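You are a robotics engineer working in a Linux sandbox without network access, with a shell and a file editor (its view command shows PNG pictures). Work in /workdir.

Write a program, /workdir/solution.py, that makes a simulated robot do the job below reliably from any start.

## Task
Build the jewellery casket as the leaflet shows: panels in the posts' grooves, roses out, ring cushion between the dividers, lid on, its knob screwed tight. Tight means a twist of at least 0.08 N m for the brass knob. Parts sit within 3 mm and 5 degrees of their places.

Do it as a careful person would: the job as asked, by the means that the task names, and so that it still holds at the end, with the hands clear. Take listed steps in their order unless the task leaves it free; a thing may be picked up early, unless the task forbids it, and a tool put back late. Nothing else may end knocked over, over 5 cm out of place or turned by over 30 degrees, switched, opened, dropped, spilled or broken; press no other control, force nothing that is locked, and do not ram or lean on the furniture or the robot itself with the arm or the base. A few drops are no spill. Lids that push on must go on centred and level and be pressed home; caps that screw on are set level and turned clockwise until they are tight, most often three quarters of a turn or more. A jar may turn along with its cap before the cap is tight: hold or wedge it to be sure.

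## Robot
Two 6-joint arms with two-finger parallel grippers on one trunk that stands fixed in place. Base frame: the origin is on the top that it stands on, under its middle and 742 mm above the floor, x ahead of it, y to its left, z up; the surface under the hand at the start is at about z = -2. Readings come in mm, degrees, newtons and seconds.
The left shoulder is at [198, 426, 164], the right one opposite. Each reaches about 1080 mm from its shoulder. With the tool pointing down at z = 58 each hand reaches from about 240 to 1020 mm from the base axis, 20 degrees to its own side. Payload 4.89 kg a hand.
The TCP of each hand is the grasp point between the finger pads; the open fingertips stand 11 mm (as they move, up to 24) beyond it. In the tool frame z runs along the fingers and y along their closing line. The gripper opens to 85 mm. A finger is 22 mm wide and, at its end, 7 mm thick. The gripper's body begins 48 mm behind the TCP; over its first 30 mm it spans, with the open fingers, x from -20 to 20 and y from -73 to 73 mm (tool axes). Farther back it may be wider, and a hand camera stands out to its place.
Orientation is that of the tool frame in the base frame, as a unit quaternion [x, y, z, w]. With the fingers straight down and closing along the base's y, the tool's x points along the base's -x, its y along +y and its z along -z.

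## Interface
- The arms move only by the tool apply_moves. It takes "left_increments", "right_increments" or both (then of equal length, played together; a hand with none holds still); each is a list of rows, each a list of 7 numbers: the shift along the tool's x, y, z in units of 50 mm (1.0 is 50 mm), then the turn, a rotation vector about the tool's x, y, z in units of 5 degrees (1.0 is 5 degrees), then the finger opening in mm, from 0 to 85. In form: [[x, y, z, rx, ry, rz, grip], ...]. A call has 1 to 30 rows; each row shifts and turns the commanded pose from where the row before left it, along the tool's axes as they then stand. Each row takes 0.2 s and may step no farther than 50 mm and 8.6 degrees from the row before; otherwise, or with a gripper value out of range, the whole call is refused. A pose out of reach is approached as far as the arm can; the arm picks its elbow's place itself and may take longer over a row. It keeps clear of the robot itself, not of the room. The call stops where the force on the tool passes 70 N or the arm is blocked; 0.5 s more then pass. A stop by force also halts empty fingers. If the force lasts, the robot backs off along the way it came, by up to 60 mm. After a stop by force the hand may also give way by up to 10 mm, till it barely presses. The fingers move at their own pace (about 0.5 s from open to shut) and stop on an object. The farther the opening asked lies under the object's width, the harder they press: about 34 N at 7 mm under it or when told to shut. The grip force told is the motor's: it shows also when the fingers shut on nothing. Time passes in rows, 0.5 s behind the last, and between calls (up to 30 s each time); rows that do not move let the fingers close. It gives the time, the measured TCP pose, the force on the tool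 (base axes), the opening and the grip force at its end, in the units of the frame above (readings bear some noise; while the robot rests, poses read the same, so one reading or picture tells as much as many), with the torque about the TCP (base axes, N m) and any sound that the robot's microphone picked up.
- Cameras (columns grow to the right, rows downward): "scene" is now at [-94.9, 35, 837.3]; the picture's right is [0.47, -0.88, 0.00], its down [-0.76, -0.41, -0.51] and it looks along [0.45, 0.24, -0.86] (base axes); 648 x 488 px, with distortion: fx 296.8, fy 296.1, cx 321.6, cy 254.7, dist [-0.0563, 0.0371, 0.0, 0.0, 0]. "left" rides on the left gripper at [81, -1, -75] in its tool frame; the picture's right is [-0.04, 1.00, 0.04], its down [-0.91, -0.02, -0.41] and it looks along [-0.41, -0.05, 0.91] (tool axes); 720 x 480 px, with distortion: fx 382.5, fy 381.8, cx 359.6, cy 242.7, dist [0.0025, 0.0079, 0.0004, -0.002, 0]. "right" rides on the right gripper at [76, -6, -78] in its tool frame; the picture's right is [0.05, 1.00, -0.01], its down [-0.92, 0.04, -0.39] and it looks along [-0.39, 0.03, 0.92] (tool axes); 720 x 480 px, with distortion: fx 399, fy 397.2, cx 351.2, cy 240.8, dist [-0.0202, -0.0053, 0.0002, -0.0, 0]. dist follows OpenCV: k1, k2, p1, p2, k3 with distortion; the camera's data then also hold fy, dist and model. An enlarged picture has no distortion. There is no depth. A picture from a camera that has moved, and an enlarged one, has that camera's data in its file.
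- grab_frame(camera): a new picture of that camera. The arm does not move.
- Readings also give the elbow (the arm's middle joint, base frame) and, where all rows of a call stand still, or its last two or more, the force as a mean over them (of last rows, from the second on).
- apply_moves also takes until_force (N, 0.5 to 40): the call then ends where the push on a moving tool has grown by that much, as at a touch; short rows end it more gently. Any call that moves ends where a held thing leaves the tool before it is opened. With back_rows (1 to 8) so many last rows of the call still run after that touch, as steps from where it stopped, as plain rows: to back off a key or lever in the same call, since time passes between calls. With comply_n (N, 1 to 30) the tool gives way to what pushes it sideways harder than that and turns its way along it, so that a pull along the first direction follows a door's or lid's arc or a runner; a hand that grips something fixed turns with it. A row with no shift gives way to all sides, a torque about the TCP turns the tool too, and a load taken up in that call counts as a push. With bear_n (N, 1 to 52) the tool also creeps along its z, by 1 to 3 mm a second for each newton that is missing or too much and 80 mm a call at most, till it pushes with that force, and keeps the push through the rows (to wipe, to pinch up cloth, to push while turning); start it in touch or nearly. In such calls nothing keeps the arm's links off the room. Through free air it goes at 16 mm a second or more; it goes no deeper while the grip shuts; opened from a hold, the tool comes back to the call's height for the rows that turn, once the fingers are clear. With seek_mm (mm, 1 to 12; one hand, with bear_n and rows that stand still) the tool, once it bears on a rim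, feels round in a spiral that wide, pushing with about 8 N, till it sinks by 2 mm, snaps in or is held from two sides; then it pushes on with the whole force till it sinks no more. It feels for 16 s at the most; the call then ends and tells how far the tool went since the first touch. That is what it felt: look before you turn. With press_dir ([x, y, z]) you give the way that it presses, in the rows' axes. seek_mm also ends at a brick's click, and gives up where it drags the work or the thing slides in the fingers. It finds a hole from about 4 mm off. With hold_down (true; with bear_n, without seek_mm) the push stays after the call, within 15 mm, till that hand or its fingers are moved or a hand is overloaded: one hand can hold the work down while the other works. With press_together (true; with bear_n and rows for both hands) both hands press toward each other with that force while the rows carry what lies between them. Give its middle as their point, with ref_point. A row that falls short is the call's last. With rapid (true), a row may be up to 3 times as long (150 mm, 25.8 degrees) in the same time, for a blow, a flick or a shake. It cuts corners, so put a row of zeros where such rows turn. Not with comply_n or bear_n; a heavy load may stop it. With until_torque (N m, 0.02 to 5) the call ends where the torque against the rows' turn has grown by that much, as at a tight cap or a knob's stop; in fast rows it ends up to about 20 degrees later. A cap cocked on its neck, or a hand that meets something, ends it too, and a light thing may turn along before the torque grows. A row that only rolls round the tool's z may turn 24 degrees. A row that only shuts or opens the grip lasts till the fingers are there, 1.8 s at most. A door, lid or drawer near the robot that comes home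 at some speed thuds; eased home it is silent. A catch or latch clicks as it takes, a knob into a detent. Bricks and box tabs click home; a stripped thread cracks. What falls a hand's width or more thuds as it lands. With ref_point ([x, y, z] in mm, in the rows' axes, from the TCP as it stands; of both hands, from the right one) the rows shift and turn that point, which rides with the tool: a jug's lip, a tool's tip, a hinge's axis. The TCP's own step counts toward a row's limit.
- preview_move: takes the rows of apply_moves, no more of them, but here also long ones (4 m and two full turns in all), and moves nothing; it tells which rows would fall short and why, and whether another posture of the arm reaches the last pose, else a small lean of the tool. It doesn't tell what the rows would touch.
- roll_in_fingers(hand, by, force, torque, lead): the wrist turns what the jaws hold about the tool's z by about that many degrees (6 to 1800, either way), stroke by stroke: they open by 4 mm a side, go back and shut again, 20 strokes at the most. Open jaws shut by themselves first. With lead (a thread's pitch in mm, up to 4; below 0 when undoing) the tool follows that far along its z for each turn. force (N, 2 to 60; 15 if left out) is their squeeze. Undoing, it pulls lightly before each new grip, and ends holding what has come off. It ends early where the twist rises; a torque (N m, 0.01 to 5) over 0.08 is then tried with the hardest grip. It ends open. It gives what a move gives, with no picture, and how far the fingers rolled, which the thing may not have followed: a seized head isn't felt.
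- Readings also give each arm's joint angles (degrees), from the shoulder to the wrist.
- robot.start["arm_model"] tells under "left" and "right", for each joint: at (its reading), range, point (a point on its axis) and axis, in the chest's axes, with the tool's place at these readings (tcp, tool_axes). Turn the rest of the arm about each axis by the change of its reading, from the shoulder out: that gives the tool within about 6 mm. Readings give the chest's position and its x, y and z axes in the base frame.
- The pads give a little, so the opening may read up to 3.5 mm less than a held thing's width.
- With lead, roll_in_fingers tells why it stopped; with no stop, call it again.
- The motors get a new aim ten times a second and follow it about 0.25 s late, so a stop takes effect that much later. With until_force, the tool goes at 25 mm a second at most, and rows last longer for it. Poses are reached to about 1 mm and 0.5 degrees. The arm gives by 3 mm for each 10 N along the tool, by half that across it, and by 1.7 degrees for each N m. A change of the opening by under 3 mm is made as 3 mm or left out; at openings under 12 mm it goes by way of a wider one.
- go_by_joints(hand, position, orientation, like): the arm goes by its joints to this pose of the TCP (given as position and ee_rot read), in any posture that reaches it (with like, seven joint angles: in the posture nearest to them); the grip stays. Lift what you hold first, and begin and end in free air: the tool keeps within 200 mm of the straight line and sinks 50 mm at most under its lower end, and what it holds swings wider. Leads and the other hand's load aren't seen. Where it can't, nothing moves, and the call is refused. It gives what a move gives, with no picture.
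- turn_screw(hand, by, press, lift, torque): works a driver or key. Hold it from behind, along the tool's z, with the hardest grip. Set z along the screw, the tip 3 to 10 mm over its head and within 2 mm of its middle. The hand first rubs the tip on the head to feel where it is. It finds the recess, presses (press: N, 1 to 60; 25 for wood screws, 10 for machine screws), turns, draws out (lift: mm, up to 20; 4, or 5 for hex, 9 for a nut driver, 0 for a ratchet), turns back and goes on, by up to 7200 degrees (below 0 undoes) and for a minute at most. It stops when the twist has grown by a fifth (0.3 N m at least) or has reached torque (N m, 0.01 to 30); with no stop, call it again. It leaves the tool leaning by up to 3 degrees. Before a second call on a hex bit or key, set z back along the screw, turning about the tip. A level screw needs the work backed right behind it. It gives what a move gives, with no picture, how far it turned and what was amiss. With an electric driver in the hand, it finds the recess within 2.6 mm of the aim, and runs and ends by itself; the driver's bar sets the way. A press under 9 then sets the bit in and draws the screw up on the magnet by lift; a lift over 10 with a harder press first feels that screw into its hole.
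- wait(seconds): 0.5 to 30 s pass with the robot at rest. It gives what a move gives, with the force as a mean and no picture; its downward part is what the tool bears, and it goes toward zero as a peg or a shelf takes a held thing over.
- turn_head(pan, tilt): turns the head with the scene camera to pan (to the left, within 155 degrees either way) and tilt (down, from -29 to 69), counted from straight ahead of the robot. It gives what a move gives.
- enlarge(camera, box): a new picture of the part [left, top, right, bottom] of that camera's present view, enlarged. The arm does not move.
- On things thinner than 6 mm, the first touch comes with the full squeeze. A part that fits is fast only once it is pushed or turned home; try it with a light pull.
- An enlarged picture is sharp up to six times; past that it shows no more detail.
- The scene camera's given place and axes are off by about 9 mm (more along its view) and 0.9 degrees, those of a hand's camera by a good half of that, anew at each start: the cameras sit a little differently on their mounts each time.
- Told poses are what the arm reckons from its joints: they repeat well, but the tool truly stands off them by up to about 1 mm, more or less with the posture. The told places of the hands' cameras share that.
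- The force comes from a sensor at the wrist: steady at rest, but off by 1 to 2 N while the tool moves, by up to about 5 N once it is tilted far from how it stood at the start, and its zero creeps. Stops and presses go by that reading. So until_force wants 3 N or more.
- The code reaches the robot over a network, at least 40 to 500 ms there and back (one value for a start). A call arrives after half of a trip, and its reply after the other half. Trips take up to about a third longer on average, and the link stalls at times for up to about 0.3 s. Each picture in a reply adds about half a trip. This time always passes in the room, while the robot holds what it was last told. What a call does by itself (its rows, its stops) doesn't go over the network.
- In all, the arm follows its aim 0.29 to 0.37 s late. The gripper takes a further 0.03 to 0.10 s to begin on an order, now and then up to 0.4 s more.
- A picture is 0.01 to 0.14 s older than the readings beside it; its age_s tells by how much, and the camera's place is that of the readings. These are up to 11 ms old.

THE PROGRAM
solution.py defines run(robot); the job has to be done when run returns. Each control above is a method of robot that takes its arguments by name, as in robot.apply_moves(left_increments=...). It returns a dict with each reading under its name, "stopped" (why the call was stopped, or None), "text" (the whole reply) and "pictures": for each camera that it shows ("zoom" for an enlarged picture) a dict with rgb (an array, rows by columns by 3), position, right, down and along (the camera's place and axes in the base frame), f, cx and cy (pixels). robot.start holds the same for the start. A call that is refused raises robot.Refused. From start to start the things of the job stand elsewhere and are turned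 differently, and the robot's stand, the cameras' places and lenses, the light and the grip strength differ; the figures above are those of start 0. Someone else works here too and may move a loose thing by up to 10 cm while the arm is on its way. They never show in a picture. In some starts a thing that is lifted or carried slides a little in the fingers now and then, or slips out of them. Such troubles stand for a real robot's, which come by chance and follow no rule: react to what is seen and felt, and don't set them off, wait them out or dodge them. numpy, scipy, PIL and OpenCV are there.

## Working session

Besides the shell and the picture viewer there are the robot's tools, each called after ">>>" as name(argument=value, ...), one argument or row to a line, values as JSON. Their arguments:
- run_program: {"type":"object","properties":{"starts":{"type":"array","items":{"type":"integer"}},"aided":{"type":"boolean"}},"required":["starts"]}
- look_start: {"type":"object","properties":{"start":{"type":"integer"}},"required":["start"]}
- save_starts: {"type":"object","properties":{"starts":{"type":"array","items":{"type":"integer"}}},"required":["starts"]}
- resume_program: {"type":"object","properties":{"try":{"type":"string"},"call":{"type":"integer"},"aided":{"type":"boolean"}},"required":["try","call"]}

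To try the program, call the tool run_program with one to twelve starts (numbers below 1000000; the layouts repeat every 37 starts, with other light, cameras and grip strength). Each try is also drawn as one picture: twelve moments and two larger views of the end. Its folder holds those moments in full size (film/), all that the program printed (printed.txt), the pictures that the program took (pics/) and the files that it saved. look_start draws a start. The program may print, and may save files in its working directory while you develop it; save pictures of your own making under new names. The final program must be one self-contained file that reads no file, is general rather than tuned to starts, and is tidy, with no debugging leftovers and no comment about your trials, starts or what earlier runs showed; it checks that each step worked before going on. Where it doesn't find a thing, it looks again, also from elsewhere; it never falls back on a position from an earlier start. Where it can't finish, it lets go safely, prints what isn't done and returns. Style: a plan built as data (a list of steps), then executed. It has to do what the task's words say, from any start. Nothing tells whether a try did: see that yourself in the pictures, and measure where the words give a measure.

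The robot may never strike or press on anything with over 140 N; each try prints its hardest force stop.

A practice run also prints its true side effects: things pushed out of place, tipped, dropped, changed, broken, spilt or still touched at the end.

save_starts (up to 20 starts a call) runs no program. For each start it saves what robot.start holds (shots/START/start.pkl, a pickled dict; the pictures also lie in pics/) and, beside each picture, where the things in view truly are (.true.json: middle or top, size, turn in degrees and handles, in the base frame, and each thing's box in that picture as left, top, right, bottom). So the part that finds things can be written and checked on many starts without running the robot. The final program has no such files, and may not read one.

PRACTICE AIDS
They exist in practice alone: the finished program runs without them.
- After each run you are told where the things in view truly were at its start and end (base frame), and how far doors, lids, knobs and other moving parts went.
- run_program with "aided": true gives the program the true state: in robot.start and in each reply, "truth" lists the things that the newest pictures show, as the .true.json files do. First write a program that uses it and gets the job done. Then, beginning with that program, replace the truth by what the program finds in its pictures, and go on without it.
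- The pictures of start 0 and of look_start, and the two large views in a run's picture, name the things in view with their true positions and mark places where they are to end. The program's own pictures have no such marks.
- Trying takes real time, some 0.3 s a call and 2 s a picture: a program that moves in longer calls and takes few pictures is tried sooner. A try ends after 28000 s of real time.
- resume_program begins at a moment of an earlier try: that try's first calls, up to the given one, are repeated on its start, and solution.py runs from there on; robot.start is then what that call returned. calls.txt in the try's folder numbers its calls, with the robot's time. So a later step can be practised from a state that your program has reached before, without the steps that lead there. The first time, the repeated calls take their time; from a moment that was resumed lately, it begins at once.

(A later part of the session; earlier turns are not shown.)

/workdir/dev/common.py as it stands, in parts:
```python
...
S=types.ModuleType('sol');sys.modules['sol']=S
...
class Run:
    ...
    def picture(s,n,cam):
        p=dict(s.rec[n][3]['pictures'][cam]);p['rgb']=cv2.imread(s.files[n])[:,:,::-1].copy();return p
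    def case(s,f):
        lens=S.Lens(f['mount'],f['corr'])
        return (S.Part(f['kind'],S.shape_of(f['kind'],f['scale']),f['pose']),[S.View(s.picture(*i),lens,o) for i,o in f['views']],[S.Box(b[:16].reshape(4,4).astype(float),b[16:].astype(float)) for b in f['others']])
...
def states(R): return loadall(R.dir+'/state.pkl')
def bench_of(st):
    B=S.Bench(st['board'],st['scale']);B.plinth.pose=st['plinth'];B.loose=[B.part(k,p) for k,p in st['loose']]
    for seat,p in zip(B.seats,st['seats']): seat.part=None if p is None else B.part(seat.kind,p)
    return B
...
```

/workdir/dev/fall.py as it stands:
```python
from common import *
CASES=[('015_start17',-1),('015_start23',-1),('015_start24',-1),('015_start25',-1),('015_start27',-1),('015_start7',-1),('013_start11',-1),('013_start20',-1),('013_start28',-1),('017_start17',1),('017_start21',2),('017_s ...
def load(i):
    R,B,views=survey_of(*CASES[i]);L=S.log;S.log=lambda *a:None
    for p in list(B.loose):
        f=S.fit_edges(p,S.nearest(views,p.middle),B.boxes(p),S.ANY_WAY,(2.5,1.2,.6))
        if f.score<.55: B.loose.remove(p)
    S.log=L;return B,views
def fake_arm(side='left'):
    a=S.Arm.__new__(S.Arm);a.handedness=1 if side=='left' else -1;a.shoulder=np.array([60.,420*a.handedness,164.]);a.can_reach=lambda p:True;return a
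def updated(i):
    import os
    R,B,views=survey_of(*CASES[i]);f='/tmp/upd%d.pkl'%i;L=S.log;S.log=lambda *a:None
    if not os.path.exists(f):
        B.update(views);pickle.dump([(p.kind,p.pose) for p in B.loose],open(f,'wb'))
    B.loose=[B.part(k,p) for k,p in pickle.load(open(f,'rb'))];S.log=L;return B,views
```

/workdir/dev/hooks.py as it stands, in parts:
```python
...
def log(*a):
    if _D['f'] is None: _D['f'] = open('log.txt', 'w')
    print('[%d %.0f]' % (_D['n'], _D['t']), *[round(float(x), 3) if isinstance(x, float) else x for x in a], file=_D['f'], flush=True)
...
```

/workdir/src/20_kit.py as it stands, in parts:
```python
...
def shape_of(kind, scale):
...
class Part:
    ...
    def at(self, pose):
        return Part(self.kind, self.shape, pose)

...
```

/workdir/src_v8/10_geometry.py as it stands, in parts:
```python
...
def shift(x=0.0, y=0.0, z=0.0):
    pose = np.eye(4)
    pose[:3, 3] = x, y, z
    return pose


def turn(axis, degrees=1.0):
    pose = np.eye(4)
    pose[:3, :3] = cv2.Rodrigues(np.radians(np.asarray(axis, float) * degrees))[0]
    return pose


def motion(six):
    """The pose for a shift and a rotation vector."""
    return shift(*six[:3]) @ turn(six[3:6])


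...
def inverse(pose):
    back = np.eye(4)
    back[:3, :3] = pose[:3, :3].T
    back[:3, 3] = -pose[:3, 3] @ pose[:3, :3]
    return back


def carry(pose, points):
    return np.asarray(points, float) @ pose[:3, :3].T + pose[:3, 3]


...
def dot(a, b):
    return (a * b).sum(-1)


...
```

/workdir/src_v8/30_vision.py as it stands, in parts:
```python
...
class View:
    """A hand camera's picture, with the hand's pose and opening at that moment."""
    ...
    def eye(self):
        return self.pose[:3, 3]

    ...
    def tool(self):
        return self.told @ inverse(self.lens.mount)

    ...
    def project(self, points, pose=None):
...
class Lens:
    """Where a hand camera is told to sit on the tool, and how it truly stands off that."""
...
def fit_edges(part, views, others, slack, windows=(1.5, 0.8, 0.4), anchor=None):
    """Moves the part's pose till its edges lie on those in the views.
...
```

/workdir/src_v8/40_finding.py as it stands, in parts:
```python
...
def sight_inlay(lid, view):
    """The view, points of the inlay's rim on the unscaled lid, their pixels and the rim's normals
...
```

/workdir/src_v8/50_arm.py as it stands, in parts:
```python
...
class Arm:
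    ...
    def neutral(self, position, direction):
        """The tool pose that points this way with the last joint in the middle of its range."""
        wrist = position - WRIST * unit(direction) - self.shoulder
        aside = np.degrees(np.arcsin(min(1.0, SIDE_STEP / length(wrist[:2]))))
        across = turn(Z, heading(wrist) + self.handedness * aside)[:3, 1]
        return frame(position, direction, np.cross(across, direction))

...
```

```bash
cd /workdir && grep -n "calibration\|STEP\|TROUBLE\|roses\|facing\|INSPECT" runs/029_start228/log.txt | cut -c1-200 | head -150
```

```text
20:[47 64] calibration [ 7.03 -3.83  6.94 -0.81 -0.1  -0.33] (289.6 72.2 14.2 yaw -129.1 tilt 0.7) 0.982 [0.18 0.19 0.27 0.3  0.3  0.37 1.33 1.27 0.21 0.39 0.14 0.3 ]
24:[101 124] ==== STEP 1 survey
47:[101 124] roses 0.0 2.539
48:[101 124] roses 0.0 -2.37
49:[101 124] roses 0.0 -3.718
50:[101 124] roses 0.0 3.271
54:[101 124] ==== STEP 2 post
76:[154 212] facing [0.59 0.44 0.61 0.79]
78:[154 212] INSPECT post [ -0.16  -0.47  -1.86  -0.33   0.07 -90.46]
79:[154 212] TROUBLE the post does not sit right 
81:[201 261] ==== STEP 3 survey
99:[201 261] roses 2.37 5.251
100:[201 261] roses 3.0 5.036
102:[201 261] ==== STEP 4 post
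104:[211 276] facing [0.79 0.66 0.53 0.67]
106:[211 276] INSPECT post [ -0.28   0.19  -2.07   0.06   0.23 -90.33]
110:[225 298] facing [0.77 0.65 0.51 0.64]
112:[225 298] INSPECT post [ -0.12   0.51  -2.07   0.03   0.29 -90.3 ]
117:[245 316] facing [0.85 0.69 0.6  0.79]
136:[272 368] facing [0.8  0.66 0.52 0.69]
138:[272 368] INSPECT post [-0.32 -0.81 -2.36 -0.16  0.18  0.27]
139:[272 368] ==== STEP 5 post
144:[297 393] facing [0.82 0.63 0.51 0.68]
164:[327 448] facing [0.82 0.71 0.55 0.69]
166:[327 448] INSPECT post [-0.84  0.11 -2.49  0.26  0.26  0.75]
167:[327 448] ==== STEP 6 post
172:[349 473] facing [0.82 0.74 0.64 0.75]
190:[379 528] facing [0.91 0.83 0.62 0.75]
192:[379 528] INSPECT post [-0.    0.37 -0.67  0.5   0.06 -0.1 ]
193:[379 528] ==== STEP 7 post
198:[399 549] facing [0.82 0.76 0.69 0.76]
216:[429 613] facing [0.89 0.74 0.61 0.8 ]
218:[429 613] INSPECT post [-0.39 -0.2  -0.62  0.06  0.36 -0.42]
219:[429 613] ==== STEP 8 long panel
225:[455 639] roses 3.0 4.3
291:[539 796] TROUBLE the long panel does not find its seat 
298:[596 867] ==== STEP 9 survey
310:[596 867] roses 3.0 11.83
311:[596 867] roses 3.0 6.488
317:[596 867] ==== STEP 10 long panel
341:[649 958] roses 0.2 -2.204
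343:[649 958] INSPECT long panel [  -0.42    2.31   -2.37    0.19    3.01 -179.71]
344:[649 958] TROUBLE the long panel does not sit right 
346:[696 1006] ==== STEP 11 survey
358:[696 1006] roses 2.204 10.735
359:[696 1006] roses 3.0 10.173
360:[696 1006] roses 3.0 6.018
366:[696 1006] ==== STEP 12 long panel
368:[706 1023] roses 3.0 4.3
375:[726 1043] roses 3.0 4.3
394:[757 1105] roses 3.0 5.438
396:[757 1105] INSPECT long panel [-1.86 -0.19 -1.84  1.89  0.11  0.66]
397:[757 1105] TROUBLE the long panel does not sit right 
399:[804 1153] ==== STEP 13 survey
411:[804 1153] roses 3.0 8.436
412:[804 1153] roses 3.0 7.656
413:[804 1153] roses 3.0 4.795
419:[804 1153] ==== STEP 14 long panel
421:[814 1168] roses 3.0 5.6
423:[814 1168] INSPECT long panel [-1.43 -0.74  1.59  0.31 -0.35  0.26]
424:[814 1168] ==== STEP 15 long panel
430:[834 1190] roses 3.0 4.3
449:[870 1267] roses 3.0 5.532
451:[870 1267] INSPECT long panel [ 0.19  1.59 -2.04  0.42  0.1   0.86]
452:[870 1267] ==== STEP 16 short panel
458:[891 1289] roses 3.0 4.3
481:[924 1356] roses 3.0 5.539
483:[924 1356] INSPECT short panel [-0.91 -0.17 -0.57  1.32  0.    1.32]
484:[924 1356] ==== STEP 17 short panel
508:[975 1444] roses 0.2 -2.4
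510:[975 1444] INSPECT short panel [  -2.07   -1.18   -0.84    0.2    -0.78 -178.96]
511:[975 1444] TROUBLE the short panel does not sit right 
513:[1022 1495] ==== STEP 18 survey
522:[1022 1495] roses 2.4 10.647
531:[1022 1495] ==== STEP 19 short panel
533:[1032 1509] roses 3.0 4.3
535:[1032 1509] INSPECT short panel [  -2.45   -0.04    0.1     0.42   -0.66 -178.49]
539:[1046 1530] roses 3.0 4.3
541:[1046 1530] INSPECT short panel [  -3.71   -0.17    0.3     0.58   -0.62 -178.58]
547:[1066 1552] roses 3.0 4.3
566:[1097 1620] roses 3.0 5.425
568:[1097 1620] INSPECT short panel [-1.27 -0.06 -1.17  0.48 -0.08  0.29]
569:[1097 1620] ==== STEP 20 divider
574:[1109 1635] TROUBLE the long panel is not where it was thought to be 
576:[1156 1683] ==== STEP 21 survey
592:[1156 1683] ==== STEP 22 divider
597:[1168 1699] TROUBLE the long panel is not where it was thought to be 
599:[1215 1747] ==== STEP 23 survey
616:[1215 1747] ==== STEP 24 divider
621:[1227 1764] TROUBLE the long panel is not where it was thought to be 
623:[1274 1811] ==== STEP 25 survey
640:[1274 1811] ==== STEP 26 divider
645:[1286 1827] TROUBLE the long panel is not where it was thought to be 
647:[1333 1874] ==== STEP 27 survey
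663:[1333 1874] ==== STEP 28 divider
668:[1345 1891] TROUBLE the long panel is not where it was thought to be 
670:[1392 1938] ==== STEP 29 survey
687:[1392 1938] ==== STEP 30 divider
692:[1404 1954] TROUBLE the long panel is not where it was thought to be 
694:[1451 2002] ==== STEP 31 survey
711:[1451 2002] ==== STEP 32 divider
716:[1463 2018] TROUBLE the long panel is not where it was thought to be 
718:[1510 2065] ==== STEP 33 survey
734:[1510 2065] ==== STEP 34 divider
739:[1522 2080] TROUBLE the long panel is not where it was thought to be 
```

```bash
cd /workdir && grep -n -B4 "TROUBLE the long panel is not" runs/029_start228/log.txt | cut -c1-220 | head -60
```

```text
570-[1101 1620] MOVE divider (502.3 476.3 5.6 yaw -129.0 tilt 0.1) pitch 0 cost 1.2 (395.8 247.1 23.4 yaw 139.8 tilt 0.2) True
571-[1109 1635] measure plinth 0.67 0.54 [-0.13 -1.25 -0.09 -0.01 -0.    0.5 ] (408.8 264.4 5.3 yaw -129.7 tilt 0.2)
572-[1109 1635] measure long panel 0.88 0.88 [-0.6  -1.2   0.   -0.01  0.   -0.83] (369.2 296.7 21.4 yaw 50.4 tilt 0.6)
573-[1109 1635] measure long panel 0.54 0.07 [ 0.4  -0.02  0.   -0.   -0.01 -0.42] (447.9 233.3 24.8 yaw -129.8 tilt 0.3)
574:[1109 1635] TROUBLE the long panel is not where it was thought to be 
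--
593-[1160 1683] MOVE divider (502.2 476.2 5.6 yaw -129.0 tilt 0.3) pitch 0 cost 1.2 (395.5 247.1 23.1 yaw 139.7 tilt 0.2) True
594-[1168 1699] measure plinth 0.73 0.61 [-0.29 -1.06 -0.06 -0.   -0.    0.65] (408.8 264.5 5.1 yaw -129.6 tilt 0.2)
595-[1168 1699] measure long panel 0.88 0.88 [ 1.   -0.13  0.   -0.   -0.   -0.03] (369.9 297.4 21.2 yaw 50.4 tilt 0.6)
596-[1168 1699] measure long panel 0.55 0.09 [ 0.33 -0.19 -0.01  0.01 -0.   -0.48] (447.8 233.5 24.5 yaw -129.8 tilt 0.3)
597:[1168 1699] TROUBLE the long panel is not where it was thought to be 
--
617-[1219 1747] MOVE divider (502.1 476.1 5.9 yaw -129.2 tilt 0.1) pitch 0 cost 1.2 (395.5 247.1 23.0 yaw 139.7 tilt 0.2) True
618-[1227 1764] measure plinth 0.76 0.62 [-0.38 -0.93 -0.1  -0.01 -0.    0.66] (408.9 264.4 5.0 yaw -129.7 tilt 0.2)
619-[1227 1764] measure long panel 0.89 0.89 [ 0.59  0.46  0.   -0.01 -0.    0.03] (370.1 298.1 21.1 yaw 50.4 tilt 0.6)
620-[1227 1764] measure long panel 0.54 0.07 [ 0.46 -0.04  0.    0.   -0.   -0.45] (448.0 233.2 24.4 yaw -129.9 tilt 0.3)
621:[1227 1764] TROUBLE the long panel is not where it was thought to be 
--
641-[1278 1811] MOVE divider (502.4 476.3 5.7 yaw -129.0 tilt 0.2) pitch 0 cost 1.2 (395.6 247.4 23.1 yaw 139.8 tilt 0.2) True
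642-[1286 1827] measure plinth 0.65 0.40 [ 0.07 -0.67 -0.1  -0.   -0.    0.54] (408.9 264.2 5.1 yaw -129.7 tilt 0.2)
643-[1286 1827] measure long panel 0.87 0.87 [-0.21  0.13  0.   -0.01 -0.   -0.02] (369.8 297.8 21.2 yaw 50.4 tilt 0.6)
644-[1286 1827] measure long panel 0.54 0.07 [ 0.39 -0.11  0.    0.   -0.   -0.43] (447.9 233.1 24.5 yaw -129.8 tilt 0.3)
645:[1286 1827] TROUBLE the long panel is not where it was thought to be 
--
664-[1337 1874] MOVE divider (502.2 476.2 5.2 yaw -129.2 tilt 0.3) pitch 0 cost 1.2 (395.7 247.3 23.2 yaw 139.8 tilt 0.2) True
665-[1345 1891] measure plinth 0.69 0.57 [ 0.19 -0.94 -0.11 -0.01 -0.    0.64] (408.8 264.3 5.1 yaw -129.6 tilt 0.2)
666-[1345 1891] measure long panel 0.88 0.88 [ 0.08 -0.26  0.   -0.   -0.   -0.03] (369.9 297.7 21.3 yaw 50.4 tilt 0.6)
667-[1345 1891] measure long panel 0.54 0.06 [ 0.23 -0.15  0.    0.   -0.   -0.48] (447.9 233.3 24.5 yaw -129.8 tilt 0.3)
668:[1345 1891] TROUBLE the long panel is not where it was thought to be 
--
688-[1396 1938] MOVE divider (502.3 476.1 5.7 yaw -129.0 tilt 0.3) pitch 0 cost 1.2 (395.6 247.2 23.0 yaw 139.7 tilt 0.3) True
689-[1404 1954] measure plinth 0.75 0.62 [ 0.06 -1.06 -0.08 -0.   -0.    0.71] (408.6 264.3 5.0 yaw -129.6 tilt 0.3)
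690-[1404 1954] measure long panel 0.89 0.89 [-0.45 -0.14  0.   -0.   -0.    0.01] (369.6 297.3 21.1 yaw 50.4 tilt 0.6)
691-[1404 1954] measure long panel 0.54 0.07 [ 0.4  -0.18 -0.   -0.    0.   -0.48] (447.7 233.2 24.4 yaw -129.8 tilt 0.2)
692:[1404 1954] TROUBLE the long panel is not where it was thought to be 
--
712-[1455 2002] MOVE divider (502.3 476.1 5.5 yaw -129.0 tilt 0.2) pitch 0 cost 1.2 (395.5 247.4 23.1 yaw 139.8 tilt 0.3) True
713-[1463 2018] measure plinth 0.72 0.53 [ 0.06 -0.8  -0.1  -0.01 -0.    0.61] (408.7 264.3 5.1 yaw -129.6 tilt 0.3)
714-[1463 2018] measure long panel 0.89 0.89 [ 0.2  -0.    0.01 -0.01 -0.   -0.  ] (369.8 297.5 21.2 yaw 50.4 tilt 0.6)
715-[1463 2018] measure long panel 0.54 0.07 [ 0.28 -0.09  0.    0.   -0.   -0.47] (447.9 233.3 24.4 yaw -129.8 tilt 0.2)
716:[1463 2018] TROUBLE the long panel is not where it was thought to be 
--
735-[1514 2065] MOVE divider (502.2 476.4 5.3 yaw -129.2 tilt 0.4) pitch 0 cost 1.2 (395.6 247.4 23.1 yaw 139.7 tilt 0.3) True
736-[1522 2080] measure plinth 0.71 0.58 [-0.17 -0.95 -0.09 -0.01 -0.    0.62] (408.8 264.6 5.1 yaw -129.6 tilt 0.3)
737-[1522 2080] measure long panel 0.86 0.86 [-0.2   0.11  0.   -0.01 -0.    0.  ] (369.7 297.7 21.2 yaw 50.4 tilt 0.6)
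738-[1522 2080] measure long panel 0.53 0.05 [ 0.37 -0.17 -0.    0.    0.   -0.45] (447.9 233.5 24.4 yaw -129.8 tilt 0.2)
739:[1522 2080] TROUBLE the long panel is not where it was thought to be 
```

```bash
cd /workdir && grep -H "calibration" runs/0{19,26,28,29}*/log.txt | sed 's/runs\///; s/\/log.txt:\[[0-9 ]*\] calibration//' | cut -c1-200; cat runs/029_start228/log.txt | sed -n 1,24p | cut -c1-200
```

```text
019_start185 [-0.64 -0.73  8.9  -0.23  0.73 -0.02] (303.2 125.4 16.4 yaw -129.4 tilt 0.1) 0.996 [0.16 0.1  0.17 0.3  0.25 0.37 0.11 0.12 0.13 0.14 0.2  0.17]
019_start186 [-1.64 -1.06 -7.04 -0.28 -0.2  -0.32] (189.6 86.2 11.2 yaw 42.8 tilt 0.2) 0.932 [0.14 0.09 0.14 0.19 0.15 0.17 0.18 0.16 0.09 0.12 0.19 0.17]
019_start187 [ -1.64   2.21 -10.81   0.02   0.12  -0.22] (300.3 134.8 17.1 yaw 39.0 tilt 0.4) 0.947 [0.18 0.12 0.15 0.22 0.17 0.17 0.09 0.28 0.37 0.19 0.24 0.2 ]
019_start188 [-1.34  0.   -2.72 -0.18  0.2  -0.49] (285.0 122.1 15.7 yaw -126.8 tilt 0.4) 0.944 [0.13 0.21 0.21 0.26 0.19 0.16 0.18 0.27 0.16 0.24 0.23 0.32]
019_start189 [ 0.5  -0.73  3.27 -0.01  0.44  0.3 ] (221.9 71.8 15.0 yaw 39.8 tilt 0.2) 0.939 [0.22 0.1  0.14 0.11 0.2  0.12 0.08 0.2  0.1  0.17 0.11 0.1 ]
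019_start190 [-1.15  2.47  2.89  0.1  -0.37  0.41] (314.5 140.5 14.6 yaw -79.4 tilt 0.2) 0.938 [0.28 0.16 0.23 0.28 0.32 0.24 0.14 0.18 0.15 0.25 0.35 0.23]
019_start191 [ 1.96 -4.17  5.33  0.08  0.09  0.4 ] (289.4 71.3 13.3 yaw -129.2 tilt 0.7) 0.983 [0.2  0.27 0.27 0.27 0.29 0.18 0.3  0.25 0.24 0.39 0.35 0.21]
019_start192 [ 0.91  3.38  5.58 -0.58 -0.39  0.09] (374.6 97.7 16.3 yaw -132.5 tilt 0.2) 0.947 [0.17 0.14 0.18 0.2  0.12 0.22 0.27 0.21 0.19 0.3  0.2  0.19]
019_start193 [ 3.58 -0.56  5.36 -0.13  0.21  0.23] (219.3 63.3 16.7 yaw 36.2 tilt 0.3) 0.931 [0.13 0.09 0.16 0.1  0.12 0.14 0.16 0.2  0.25 0.15 0.21 0.19]
019_start194 [ 1.71  0.07  2.27 -0.23 -0.03  0.77] (283.4 81.9 15.6 yaw 30.0 tilt 0.1) 0.981 [0.15 0.15 0.17 0.17 0.17 0.22 0.5  0.29 0.19 0.25 0.32 0.11]
019_start195 [-2.73  4.26 -5.47  0.38  0.07 -0.1 ] (280.8 64.1 13.4 yaw 35.2 tilt 0.3) 0.982 [0.13 0.13 0.2  0.16 0.2  0.11 0.27 0.27 0.32 0.14 0.27 0.26]
019_start196 [ 1.76 -1.49  3.32 -0.34 -0.15 -0.32] (290.2 96.6 14.3 yaw 36.9 tilt 0.1) 0.932 [0.24 0.1  0.17 0.2  0.24 0.15 0.12 0.17 0.38 0.12 0.23 0.13]
026_start197 [ 5.09  1.04  4.65  0.04 -0.26  0.06] (299.8 64.8 7.1 yaw 42.1 tilt 0.1) 0.937 [0.1  0.11 0.09 0.1  0.17 0.12 0.11 0.08 0.19 0.12 0.09 0.13]
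026_start198 [ 1.   -5.02 -1.93 -0.29  0.02  0.07] (296.9 119.4 10.7 yaw -136.3 tilt 0.1) 0.948 [0.14 0.12 0.17 0.17 0.16 0.17 0.39 0.13 0.22 0.14 0.28 0.1 ]
026_start199 [ 1.77  1.02  2.59  0.26 -0.    0.41] (280.5 97.5 9.0 yaw -33.7 tilt 0.1) 0.992 [0.16 0.17 0.2  0.15 0.11 0.26 0.13 0.17 0.14 0.15 0.22 0.13]
026_start200 [ 2.96  1.44  2.67  0.36 -0.17  0.15] (291.5 65.3 15.2 yaw -136.5 tilt 0.1) 0.985 [0.14 0.17 0.22 0.27 0.2  0.19 0.15 0.16 0.17 0.12 0.21 0.17]
026_start201 [-6.08  2.59 -2.32  0.16 -0.2  -0.15] (271.5 71.2 10.3 yaw -129.2 tilt 0.1) 0.993 [0.09 0.13 0.19 0.25 0.3  0.11 0.23 0.31 0.33 0.18 0.13 0.21]
026_start202 [ 4.27 -1.74  1.32 -0.02  0.27 -0.19] (368.0 137.5 6.8 yaw -53.9 tilt 3.3) 0.973 [0.24 0.21 0.26 0.23 0.55 0.41 0.26 0.45 0.16 0.21 0.32 0.15]
026_start203 [ 3.15  2.57  2.37 -0.4   0.43 -0.15] (312.6 85.6 13.0 yaw -127.7 tilt 0.7) 0.936 [0.24 0.21 0.34 0.28 0.47 0.22 0.42 0.45 0.26 0.33 0.24 0.25]
026_start204 [ 2.2   1.88  5.    0.02  0.06 -0.24] (297.7 76.5 16.3 yaw -135.0 tilt 0.6) 0.952 [0.17 0.16 0.26 0.16 0.3  0.16 0.38 0.25 0.18 0.34 0.35 0.31]
026_start205 [-0.19  2.5   9.8   0.26  0.05 -0.23] (259.7 70.3 16.5 yaw 47.2 tilt 0.1) 0.952 [0.22 0.11 0.12 0.16 0.13 0.19 0.09 0.13 0.14 0.13 0.09 0.11]
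026_start206 [-3.1  -1.04  0.61 -0.58  0.41 -0.02] (232.2 79.5 11.0 yaw -51.2 tilt 0.1) 0.946 [0.28 0.22 0.34 0.42 0.37 0.28 0.27 0.27 0.25 0.31 0.26 0.23]
026_start207 [ 2.19  2.13 -5.49 -0.29  0.24 -0.39] (300.8 48.7 9.1 yaw -45.9 tilt 3.6) 0.984 [0.18 0.13 0.18 0.16 0.18 0.19 0.23 0.11 0.14 0.15 0.1  0.12]
026_start208 [-2.91 -4.72  0.26 -0.05 -0.01 -0.55] (291.8 126.7 10.9 yaw 47.8 tilt 0.4) 0.965 [0.11 0.15 0.16 0.18 0.21 0.19 0.3  0.14 0.24 0.28 0.15 0.18]
028_start205 [-0.78  2.43 10.6   0.24  0.18 -0.18] (259.7 70.2 16.5 yaw 47.2 tilt 0.2) 0.948 [0.24 0.14 0.28 0.22 0.15 0.17 0.57 0.16 0.25 0.18 0.15 0.28]
028_start221 [-2.4  -0.18 -8.9   0.48 -0.6   0.28] (299.6 88.7 12.0 yaw -50.4 tilt 3.2) 1.006 [0.37 0.22 0.4  0.29 0.42 0.19 0.15 0.19 0.19 0.18 0.54 0.31]
028_start222 [  4.58 -11.93 -12.17  -0.45  -0.04   0.15] (302.7 125.8 15.5 yaw -129.3 tilt 0.1) 0.999 [0.18 0.1  0.15 0.17 0.17 0.18 0.19 0.17 0.17 0.28 0.19 0.22]
028_start223 [ 0.55 -0.21 -1.39 -0.37  0.1   0.22] (189.7 85.7 10.9 yaw 42.9 tilt 0.1) 0.932 [0.09 0.15 0.16 0.13 0.2  0.2  0.13 0.18 0.15 0.19 0.18 0.16]
028_start224 [ 6.26  1.7  -9.47  0.43  0.08 -0.03] (300.7 135.0 16.9 yaw 39.2 tilt 0.1) 0.947 [0.18 0.1  0.09 0.25 0.11 0.15 0.27 0.19 0.21 0.14 0.22 0.27]
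028_start225 [ 4.24  0.48 -0.51 -0.01 -0.15  0.2 ] (284.7 123.2 15.8 yaw -126.8 tilt 0.2) 0.941 [0.31 0.17 0.19 0.15 0.21 0.22 0.25 0.37 0.3  0.21 0.19 0.12]
028_start226 [ 0.38  0.64  6.64 -0.21 -0.15 -0.12] (221.6 71.6 15.1 yaw 39.9 tilt 0.3) 0.94 [0.15 0.12 0.1  0.1  0.14 0.09 0.12 0.11 0.14 0.16 0.18 0.1 ]
028_start227 [ 0.12 -2.73 11.06 -0.26 -0.18 -0.22] (313.9 140.7 14.8 yaw -79.6 tilt 0.0) 0.934 [0.21 0.13 0.16 0.18 0.35 0.62 0.21 0.2  0.3  0.18 0.23 0.07]
028_start228 [ 6.78 -4.07  7.49 -0.85 -0.04 -0.36] (289.6 72.1 13.9 yaw -129.1 tilt 0.7) 0.981 [0.27 0.23 0.32 0.31 0.35 0.27 1.25 1.09 0.19 0.39 0.26 0.3 ]
028_start228 [ 6.61 -4.02  6.84 -0.83 -0.01 -0.45] (289.6 72.2 13.7 yaw -129.0 tilt 0.7) 0.984 [0.16 0.26 0.34 0.18 0.33 0.28 1.45 1.28 0.19 0.4  0.35 0.35]
028_start228 [ 6.82 -4.04  6.86 -0.85 -0.06 -0.33] (289.6 72.2 14.0 yaw -129.1 tilt 0.7) 0.983 [0.18 0.26 0.37 0.24 0.39 0.21 1.51 1.11 0.21 0.35 0.3  0.33]
028_start228 [ 6.95 -3.8   6.38 -0.78 -0.09 -0.38] (289.6 72.1 13.8 yaw -129.1 tilt 0.6) 0.986 [0.17 0.22 0.27 0.34 0.28 0.27 1.48 1.31 0.23 0.38 0.29 0.35]
028_start228 [ 6.92 -3.83  6.95 -0.74 -0.09 -0.36] (289.6 72.2 13.4 yaw -129.1 tilt 0.7) 0.985 [0.15 0.26 0.32 0.19 0.3  0.28 1.44 1.16 0.25 0.38 0.15 0.33]
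028_start228 [ 6.9  -3.33  6.05 -0.71 -0.08 -0.38] (289.6 72.2 14.2 yaw -129.1 tilt 0.6) 0.986 [0.21 0.24 0.31 0.3  0.19 0.26 1.4  1.4  0.19 0.4  0.13 0.32]
028_start228 [ 6.85 -3.52  6.91 -0.74 -0.08 -0.41] (289.5 72.1 14.0 yaw -129.0 tilt 0.6) 0.983 [0.2  0.27 0.34 0.22 0.24 0.34 1.21 1.31 0.3  0.39 0.25 0.3 ]
028_start228 [ 7.03 -3.52  6.29 -0.73 -0.09 -0.38] (289.7 72.2 13.9 yaw -129.1 tilt 0.6) 0.986 [0.17 0.21 0.4  0.25 0.26 0.31 1.47 1.34 0.2  0.38 0.15 0.21]
028_start229 [ 3.67  1.58 -3.84  0.38  0.13 -0.21] (375.1 97.5 16.0 yaw -132.3 tilt 0.4) 0.949 [0.13 0.14 0.16 0.14 0.17 0.28 0.13 0.45 0.12 0.26 0.21 0.26]
028_start230 [-0.18  5.14 -4.03 -0.12  0.14 -0.06] (218.9 62.8 16.3 yaw 36.0 tilt 0.1) 0.928 [0.11 0.14 0.13 0.25 0.21 0.16 0.21 0.34 0.16 0.31 0.19 0.27]
028_start231 [-1.42 -3.45  7.21  0.17  0.64  0.37] (283.3 82.0 15.8 yaw 30.1 tilt 0.1) 0.983 [0.13 0.12 0.13 0.1  0.21 0.22 0.14 0.25 0.24 0.22 0.2  0.29]
029_start197 [ 5.16  0.83  5.63 -0.   -0.28  0.08] (299.8 64.8 6.8 yaw 42.1 tilt 0.2) 0.935 [0.09 0.09 0.16 0.21 0.14 0.13 0.26 0.12 0.09 0.2  0.11 0.17]
029_start209 [ 4.94  1.32 -3.74 -0.46 -0.73 -0.36] (295.9 111.5 10.0 yaw -134.5 tilt 0.4) 0.983 [0.11 0.1  0.15 0.14 0.22 0.31 0.18 0.32 0.16 0.33 0.17 0.23]
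029_start212 [  2.45   6.08 -12.02   0.13   0.13   0.43] (277.2 115.1 10.5 yaw 43.8 tilt 0.1) 0.953 [0.11 0.11 0.12 0.19 0.21 0.11 0.19 0.25 0.1  0.15 0.11 0.23]
029_start228 [ 7.03 -3.83  6.94 -0.81 -0.1  -0.33] (289.6 72.2 14.2 yaw -129.1 tilt 0.7) 0.982 [0.18 0.19 0.27 0.3  0.3  0.37 1.33 1.27 0.21 0.39 0.14 0.3 ]
[0 0] ==== PLAN 0 free the hand
[0 0] ==== PLAN 1 park the right arm
[2 4] ==== PLAN 2 find the work board
[5 8] board match 0.65 (375.4 292.8 4.5 yaw 50.0 tilt 0.0)
[11 14] plinth match 0.79
[11 14] lid match 0.741
[11 14] board (401.4 263.1 4.5 yaw -130.0 tilt 0.0) (281.4 68.8 14.4 yaw -130.0 tilt 0.0)
[14 19] inlay 0.999 0.99 (284.6 68.2 15.9 yaw -129.5 tilt 0.2)
[17 22] inlay 0.999 0.991 (283.0 67.3 16.5 yaw -129.4 tilt 0.6)
[20 26] inlay 1.028 0.994 (289.7 67.2 9.5 yaw -129.6 tilt 0.4)
[23 30] inlay 1.028 0.986 (287.1 65.7 12.7 yaw -129.5 tilt 0.2)
[26 33] inlay 1.028 0.985 (286.4 66.5 9.9 yaw -129.5 tilt 0.4)
[29 37] inlay 1.028 0.989 (287.7 65.1 11.0 yaw -129.5 tilt 0.1)
[32 40] inlay 1.028 0.985 (286.0 65.7 12.6 yaw -129.8 tilt 0.1)
[35 44] inlay 1.028 0.984 (288.1 66.8 8.7 yaw -129.3 tilt 0.2)
[38 49] inlay 1.028 0.975 (282.7 71.2 11.0 yaw -129.5 tilt 0.8)
[41 53] inlay 1.028 0.995 (284.9 78.3 9.9 yaw -129.3 tilt 0.9)
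[44 60] inlay 1.028 0.997 (294.7 66.5 10.9 yaw -129.4 tilt 0.5)
[47 64] inlay 1.028 0.984 (297.4 73.5 10.4 yaw -129.5 tilt 0.6)
[47 64] calibration [ 7.03 -3.83  6.94 -0.81 -0.1  -0.33] (289.6 72.2 14.2 yaw -129.1 tilt 0.7) 0.982 [0.18 0.19 0.27 0.3  0.3  0.37 1.33 1.27 0.21 0.39 0.14 0.3 ]
[56 77] plinth match 0.932
[56 77] plinth (408.1 264.1 4.7 yaw -129.2 tilt 0.0) [np.float64(0.8), np.float64(0.8), np.float64(0.8)] 0.748 -1.649
[56 77] ==== PLAN 3 find the parts
[101 124] ==== STEP 1 survey
```

```bash
cd /workdir && ls dev; cat > dev/cal2.py <<'E'
from common import *
from scipy.optimize import least_squares
S.log=lambda *a:None
def sightings_of(name):
    import os
    R=Run(name);f='/tmp/sight_%s.pkl'%name
    ns=[int(l[1:].split()[0]) for l in open(R.dir+'/log.txt') if '] inlay ' in l][:12]
    fits=[x for x in R.fits if x['tag'].endswith('sight_inlay')][:12]
    lens=S.Lens(fits[0]['mount'],np.eye(4));out=[];qs=[]
    lid=S.Part('lid',S.shape_of('lid',.97),fits[0]['pose'])
    for x in fits:
        (i,o),=x['views'];v=S.View(R.picture(*i),lens,o);s=S.sight_inlay(lid,v)
        if s:
            out.append(s);n=i[0]
            while 'left_joint angles' not in R.rec[n][3]: n-=1
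            qs.append(R.rec[n][3]['left_joint angles'])
    return R,lid,out,np.array(qs)
def fk(m,q):
    T=np.eye(4)
    for a,p,ax,qq in zip(m['at'],m['point'],m['axis'],q):
        T=T@S.shift(*p)@S.turn(ax,qq-a)@S.shift(*-np.array(p))
    return S.shift(z=164)@T
if __name__=='__main__':
  for name in sys.argv[1:]:
    R,lid,sg,qs=sightings_of(name);m=R.rec[0][3]['arm_model']['left']
    if name==sys.argv[1]: print(m);print(qs)
    def solve(extra,prior,label):
        def misses(x):
            pose=lid.pose@S.motion(x[6:12]);out=[]
            for (v,pts,pix,nr),q in zip(sg,qs):
                told,f=extra(v,q,x[13:])
                p=v.project(S.carry(pose,pts*x[12]),told@S.motion(x[:6]))
                out.append(S.dot((p-v.centre)*f+v.centre-pix,nr))
            return out
        r=least_squares(lambda x:np.concatenate(misses(x)+[x[:3]/6,x[3:6]/.6,x[13:]/prior]),np.r_[np.zeros(12),.97,np.zeros(len(prior))],loss='soft_l1',x_scale='jac');x=r.x
        P=lid.pose@S.motion(x[6:12])
        print(name,label,'cost %.0f'%r.cost,x[:6],S.P(P),round(x[12],3),x[13:].round(3),np.array([np.sqrt(np.mean(e**2)) for e in misses(x)]))
    solve(lambda v,q,e:(v.told,1),np.ones(0),'plain')
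    solve(lambda v,q,e:(v.told,1+e/100),np.ones(2),'focal')
    solve(lambda v,q,e:(fk(m,q+e)@S.inverse(fk(m,q))@v.told,1),np.ones(7)*.1,'joints')
E
python dev/cal2.py 029_start228 019_start191 026_start203
```

```text
common.py
cred.py
dims.py
ends.py
faces.py
fall.py
fit_board.py
hooks.py
inside.py
inside2.py
metro.py
metro2.py
metro3.py
metro4.py
rose1.py
rose2.py
show.py
t.py
t1.py
t2.sh
t3.py
t4.py
t5.py
t6.py
t7.py
t8.py
t_board.py
t_find.py
t_hold.py
t_joint.py
t_pl.py
t_plan.py
tones.py
x_drop.py
x_fool.py
x_grip.py
x_hop.py
x_wedge.py
{'at': [-36.31, -29.04, 0.0, 120.47, 91.44, 90.28, -36.35], 'range': [[-170.0, 170.0], [-95.0, 112.0], [0.0, 0.0], [2.0, 164.0], [-66.0, 273.0], [-170.0, 170.0], [-175.0, 175.0]], 'point': [[60.0, 420.0, 0.0], [141.7, 308.8, 0.0], [141.7, 308.8, 0.0], [-102.1, 292.2, 371.6], [213.6, 524.2, 361.8], [288.9, 421.9, 361.8], [369.2, 481.5, 261.9]], 'axis': [[0.0, 0.0, -1.0], [-0.5922, 0.8058, 0.0], [0.0, 0.0, 0.0], [-0.5922, 0.8058, 0.0], [0.5922, -0.8058, 0.0], [0.8058, 0.5922, 0.0003], [0.0027, -0.0041, 1.0]], 'slides': [False, False, False, False, False, False, False], 'tcp': [368.8, 482.1, 119.8], 'tool_axes': [[-1.0, 0.0007, 0.0027], [0.0007, 1.0, 0.0041], [-0.0027, 0.0041, -1.0]]}
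[[  38.3  -19.9    0.   127.4  107.3   90.2   -1.8]
 [  22.3  -10.9    0.   116.1   93.6   93.6  -17.3]
 [  51.5   -9.9    0.   115.1   93.5   87.6   11.3]
 [  38.5   -5.4    0.   131.2  125.7   89.9   -1.6]
 [  38.8    8.7    0.   106.7   91.6   90.3   -1.2]
 [  37.9  -24.8    0.   144.9  135.1   89.7   -1.9]
 [  19.5   -5.7    0.   124.2  101.5   72.8  -21.4]
 [  56.5    4.9    0.   113.7  102.9  108.5   17.1]
 [  34.3   -9.4    0.   129.2  119.8   89.6  -65.8]
 [  34.    -5.5    0.   122.3  116.5   89.9 -125.8]
 [  42.8   -7.4    0.   127.6  120.2   90.1   62.7]
 [  44.5   -3.1    0.   120.1  116.9   90.3  124.6]]
029_start228 plain cost 319 [ 7.03 -3.83  6.94 -0.81 -0.1  -0.33] (289.6 72.2 14.2 yaw -129.1 tilt 0.7) 0.982 [] [0.18 0.19 0.28 0.3  0.3  0.37 1.33 1.27 0.21 0.39 0.14 0.3 ]
029_start228 focal cost 304 [ 7.04 -4.09  4.94 -0.86 -0.1  -0.31] (289.6 72.2 14.1 yaw -129.1 tilt 0.6) 0.983 [0.85 0.97] [0.15 0.14 0.17 0.26 0.3  0.34 1.33 1.28 0.15 0.37 0.14 0.25]
029_start228 joints cost 53 [ 6.11 -3.63  6.75 -0.76  0.1   0.09] (288.4 70.5 13.7 yaw -129.5 tilt 0.7) 0.983 [ 0.    0.03  0.    0.05  0.11 -0.31 -0.01] [0.15 0.16 0.19 0.23 0.29 0.24 0.17 0.13 0.19 0.3  0.11 0.19]
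019_start191 plain cost 95 [ 1.96 -4.17  5.33  0.08  0.09  0.4 ] (289.4 71.3 13.3 yaw -129.2 tilt 0.7) 0.983 [] [0.2  0.27 0.27 0.27 0.29 0.18 0.3  0.25 0.24 0.39 0.35 0.21]
019_start191 focal cost 88 [ 1.97 -4.26  3.81  0.06  0.08  0.4 ] (289.5 71.3 13.2 yaw -129.2 tilt 0.7) 0.984 [0.66 0.64] [0.21 0.23 0.25 0.27 0.29 0.2  0.3  0.25 0.21 0.37 0.31 0.21]
019_start191 joints cost 80 [ 2.17 -4.29  5.29  0.06  0.04  0.32] (289.9 71.3 14.6 yaw -129.1 tilt 0.8) 0.984 [ 0.   -0.24 -0.    0.01 -0.01  0.04 -0.  ] [0.19 0.25 0.26 0.24 0.27 0.18 0.17 0.17 0.23 0.38 0.36 0.19]
026_start203 plain cost 167 [ 3.04  2.47  2.12 -0.42  0.45 -0.13] (312.6 85.6 13.0 yaw -127.7 tilt 0.7) 0.937 [] [0.21 0.2  1.83 0.26 0.48 0.21 0.41 0.46 0.26 0.31 0.23 0.26]
026_start203 focal cost 140 [ 3.02  2.23 -0.86 -0.47  0.46 -0.1 ] (312.6 85.6 12.9 yaw -127.8 tilt 0.6) 0.939 [1.18 1.31] [0.18 0.15 1.79 0.21 0.45 0.19 0.36 0.44 0.18 0.29 0.23 0.26]
026_start203 joints cost 104 [ 2.93  2.28  1.52 -0.44  0.48 -0.12] (313.7 84.1 16.4 yaw -127.7 tilt 1.2) 0.941 [-0.   -0.52 -0.   -0.04 -0.01 -0.09  0.01] [0.17 0.17 1.82 0.18 0.28 0.16 0.16 0.18 0.22 0.29 0.17 0.25]
```

```bash
cd /workdir && cat > dev/cal3.py <<'E'
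from cal2 import *
from fall import fake_arm
from multiprocessing import Pool
A=fake_arm()
def bend(tool,e):
    N=A.neutral(tool[:3,3],tool[:3,2])@S.shift(z=-S.WRIST)
    K=N@S.shift(x=S.KNUCKLE)
    return K@S.turn(S.Y,e[1])@S.inverse(K)@N@S.turn(S.X,e[0])@S.inverse(N)
def one(name):
    R,lid,sg,qs=sightings_of(name);res=[]
    sts=states(R);B=bench_of(sts[1])
    cases=[(R.case(f),f) for f in R.fits if f['tag']=='look_over.measure' and f['kind'] in('post',)+S.BOARDS and f['score']>.6][:12]
    for prior in ((1e-4,1e-4),(.05,1e-4),(.05,.05)):
        def misses(x):
            pose=lid.pose@S.motion(x[6:12])
            return [S.dot(v.project(S.carry(pose,pts*x[12]),bend(v.tool,x[13:])@v.told@S.motion(x[:6]))-pix,nr) for v,pts,pix,nr in sg]
        r=least_squares(lambda x:np.concatenate(misses(x)+[x[:3]/6,x[3:6]/.6,x[13:]/prior]),np.r_[np.zeros(12),.97,0,0],loss='soft_l1',x_scale='jac',max_nfev=40);x=r.x
        zs=[];sc=[]
        for (part,views,others),f in cases:
            vs=[]
            for v in views:
                import copy;w=copy.copy(v);w.told=bend(v.tool,x[13:])@v.told;w.lens=S.Lens(v.lens.mount,S.motion(x[:6]));vs.append(w)
            fit=S.fit_edges(part.at(np.mean([w.pose@S.inverse(v.pose) for v,w in zip(views,vs)],0)@f['out']),vs,(),(3,3,3,2,1,4),(2.5,1.2,.6,.3))
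            zs.append(fit.pose[2,3]+(13*B.scale if part.kind=='post' else 0));sc.append(fit.score)
        res.append((r.cost,*x[13:],np.std(zs),np.mean(sc)))
    return name,np.array(res)
if __name__=='__main__':
    cv2.setNumThreads(1)
    names=['029_start228']+[d.split('/')[-1] for r in('026','028') for d in sorted(glob.glob(f'/workdir/runs/{r}_start*')) if '228' not in d]
    al=[]
    with Pool(2) as p:
        for n,r in p.imap(one,names): print(n,*r,flush=True);al.append(r)
    print(np.mean(al,0),np.median(al,0))
E
timeout 570 python dev/cal3.py
```

```text
029_start228 [318.59   0.    -0.     1.62   0.78] [59.76  0.32 -0.    1.4   0.83] [58.03  0.32 -0.03  1.37  0.83]
026_start197 [20.71  0.    0.    0.31  0.82] [20.53  0.01  0.    0.31  0.82] [20.53  0.01  0.    0.31  0.82]
026_start198 [204.08  -0.    -0.     0.3    0.83] [199.95  -0.03  -0.     0.33   0.83] [192.11  -0.03  -0.06   0.4    0.83]
026_start199 [39.13 -0.   -0.    0.22  0.83] [38.37 -0.03 -0.    0.24  0.83] [38.12 -0.03 -0.01  0.24  0.83]
026_start200 [43.36 -0.    0.    0.35  0.82] [42.96 -0.01  0.    0.37  0.82] [42.9  -0.01  0.01  0.37  0.82]
026_start201 [61.92 -0.    0.    0.4   0.83] [47.96 -0.06  0.    0.51  0.84] [47.94 -0.06  0.    0.51  0.84]
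026_start202 [99.4   0.   -0.    0.49  0.76] [76.03  0.13 -0.    0.51  0.79] [63.34  0.1  -0.1   0.5   0.78]
026_start203 [166.76   0.    -0.     0.31   0.8 ] [151.3    0.06  -0.     0.29   0.81] [115.18   0.06  -0.14   0.32   0.8 ]
026_start204 [81.5   0.    0.    0.28  0.8 ] [79.37  0.02  0.    0.27  0.8 ] [75.15  0.02  0.04  0.26  0.8 ]
026_start205 [23.51  0.    0.    0.28  0.83] [23.25  0.01  0.    0.28  0.83] [23.19  0.01  0.    0.28  0.83]
026_start206 [99.87  0.   -0.    0.24  0.81] [94.92  0.07 -0.    0.27  0.81] [94.7   0.07 -0.01  0.28  0.81]
026_start207 [31.33 -0.   -0.    0.2   0.81] [31.22 -0.01 -0.    0.19  0.81] [25.24 -0.02 -0.09  0.22  0.8 ]
026_start208 [46.37  0.   -0.    0.29  0.82] [46.32  0.   -0.    0.29  0.82] [40.86  0.01 -0.06  0.3   0.82]
028_start205 [73.14  0.   -0.    0.31  0.83] [58.69  0.06 -0.    0.72  0.82] [57.59  0.06 -0.02  0.71  0.81]
028_start221 [115.49   0.    -0.     0.27   0.82] [113.12   0.04  -0.     0.23   0.83] [106.51   0.03  -0.07   0.28   0.83]
028_start222 [45.13  0.   -0.    0.28  0.8 ] [40.96  0.03 -0.    0.26  0.8 ] [35.31  0.03 -0.05  0.27  0.8 ]
028_start223 [36.24 -0.   -0.    0.33  0.85] [32.93 -0.03 -0.    0.28  0.85] [30.95 -0.03 -0.03  0.3   0.85]
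028_start224 [49.45 -0.    0.    0.29  0.82] [49.36 -0.    0.    0.29  0.82] [38.8  -0.01  0.07  0.36  0.82]
028_start225 [72.67  0.   -0.    0.22  0.82] [57.97  0.06 -0.    0.25  0.81] [40.8   0.06 -0.1   0.22  0.82]
028_start226 [22.63 -0.    0.    0.34  0.85] [22.57 -0.    0.    0.34  0.85] [21.98 -0.    0.02  0.32  0.84]
028_start227 [77.64  0.   -0.    0.39  0.8 ] [58.78  0.08 -0.    0.29  0.82] [55.41  0.07 -0.04  0.3   0.82]
028_start229 [63.24 -0.    0.    0.22  0.8 ] [49.95 -0.07  0.    0.24  0.8 ] [49.83 -0.07  0.01  0.25  0.8 ]
028_start230 [54.8  -0.   -0.    0.3   0.83] [52.01 -0.03  0.    0.3   0.83] [51.99 -0.03  0.    0.3   0.83]
028_start231 [48.66 -0.    0.    0.27  0.82] [44.13 -0.03  0.    0.33  0.82] [41.16 -0.03  0.03  0.27  0.82]
[[78.98  0.   -0.    0.36  0.82]
 [62.18  0.02 -0.    0.37  0.82]
 [56.98  0.02 -0.03  0.37  0.82]] [[58.36  0.   -0.    0.3   0.82]
 [49.65  0.01 -0.    0.29  0.82]
 [45.42  0.01 -0.02  0.3   0.82]]
```

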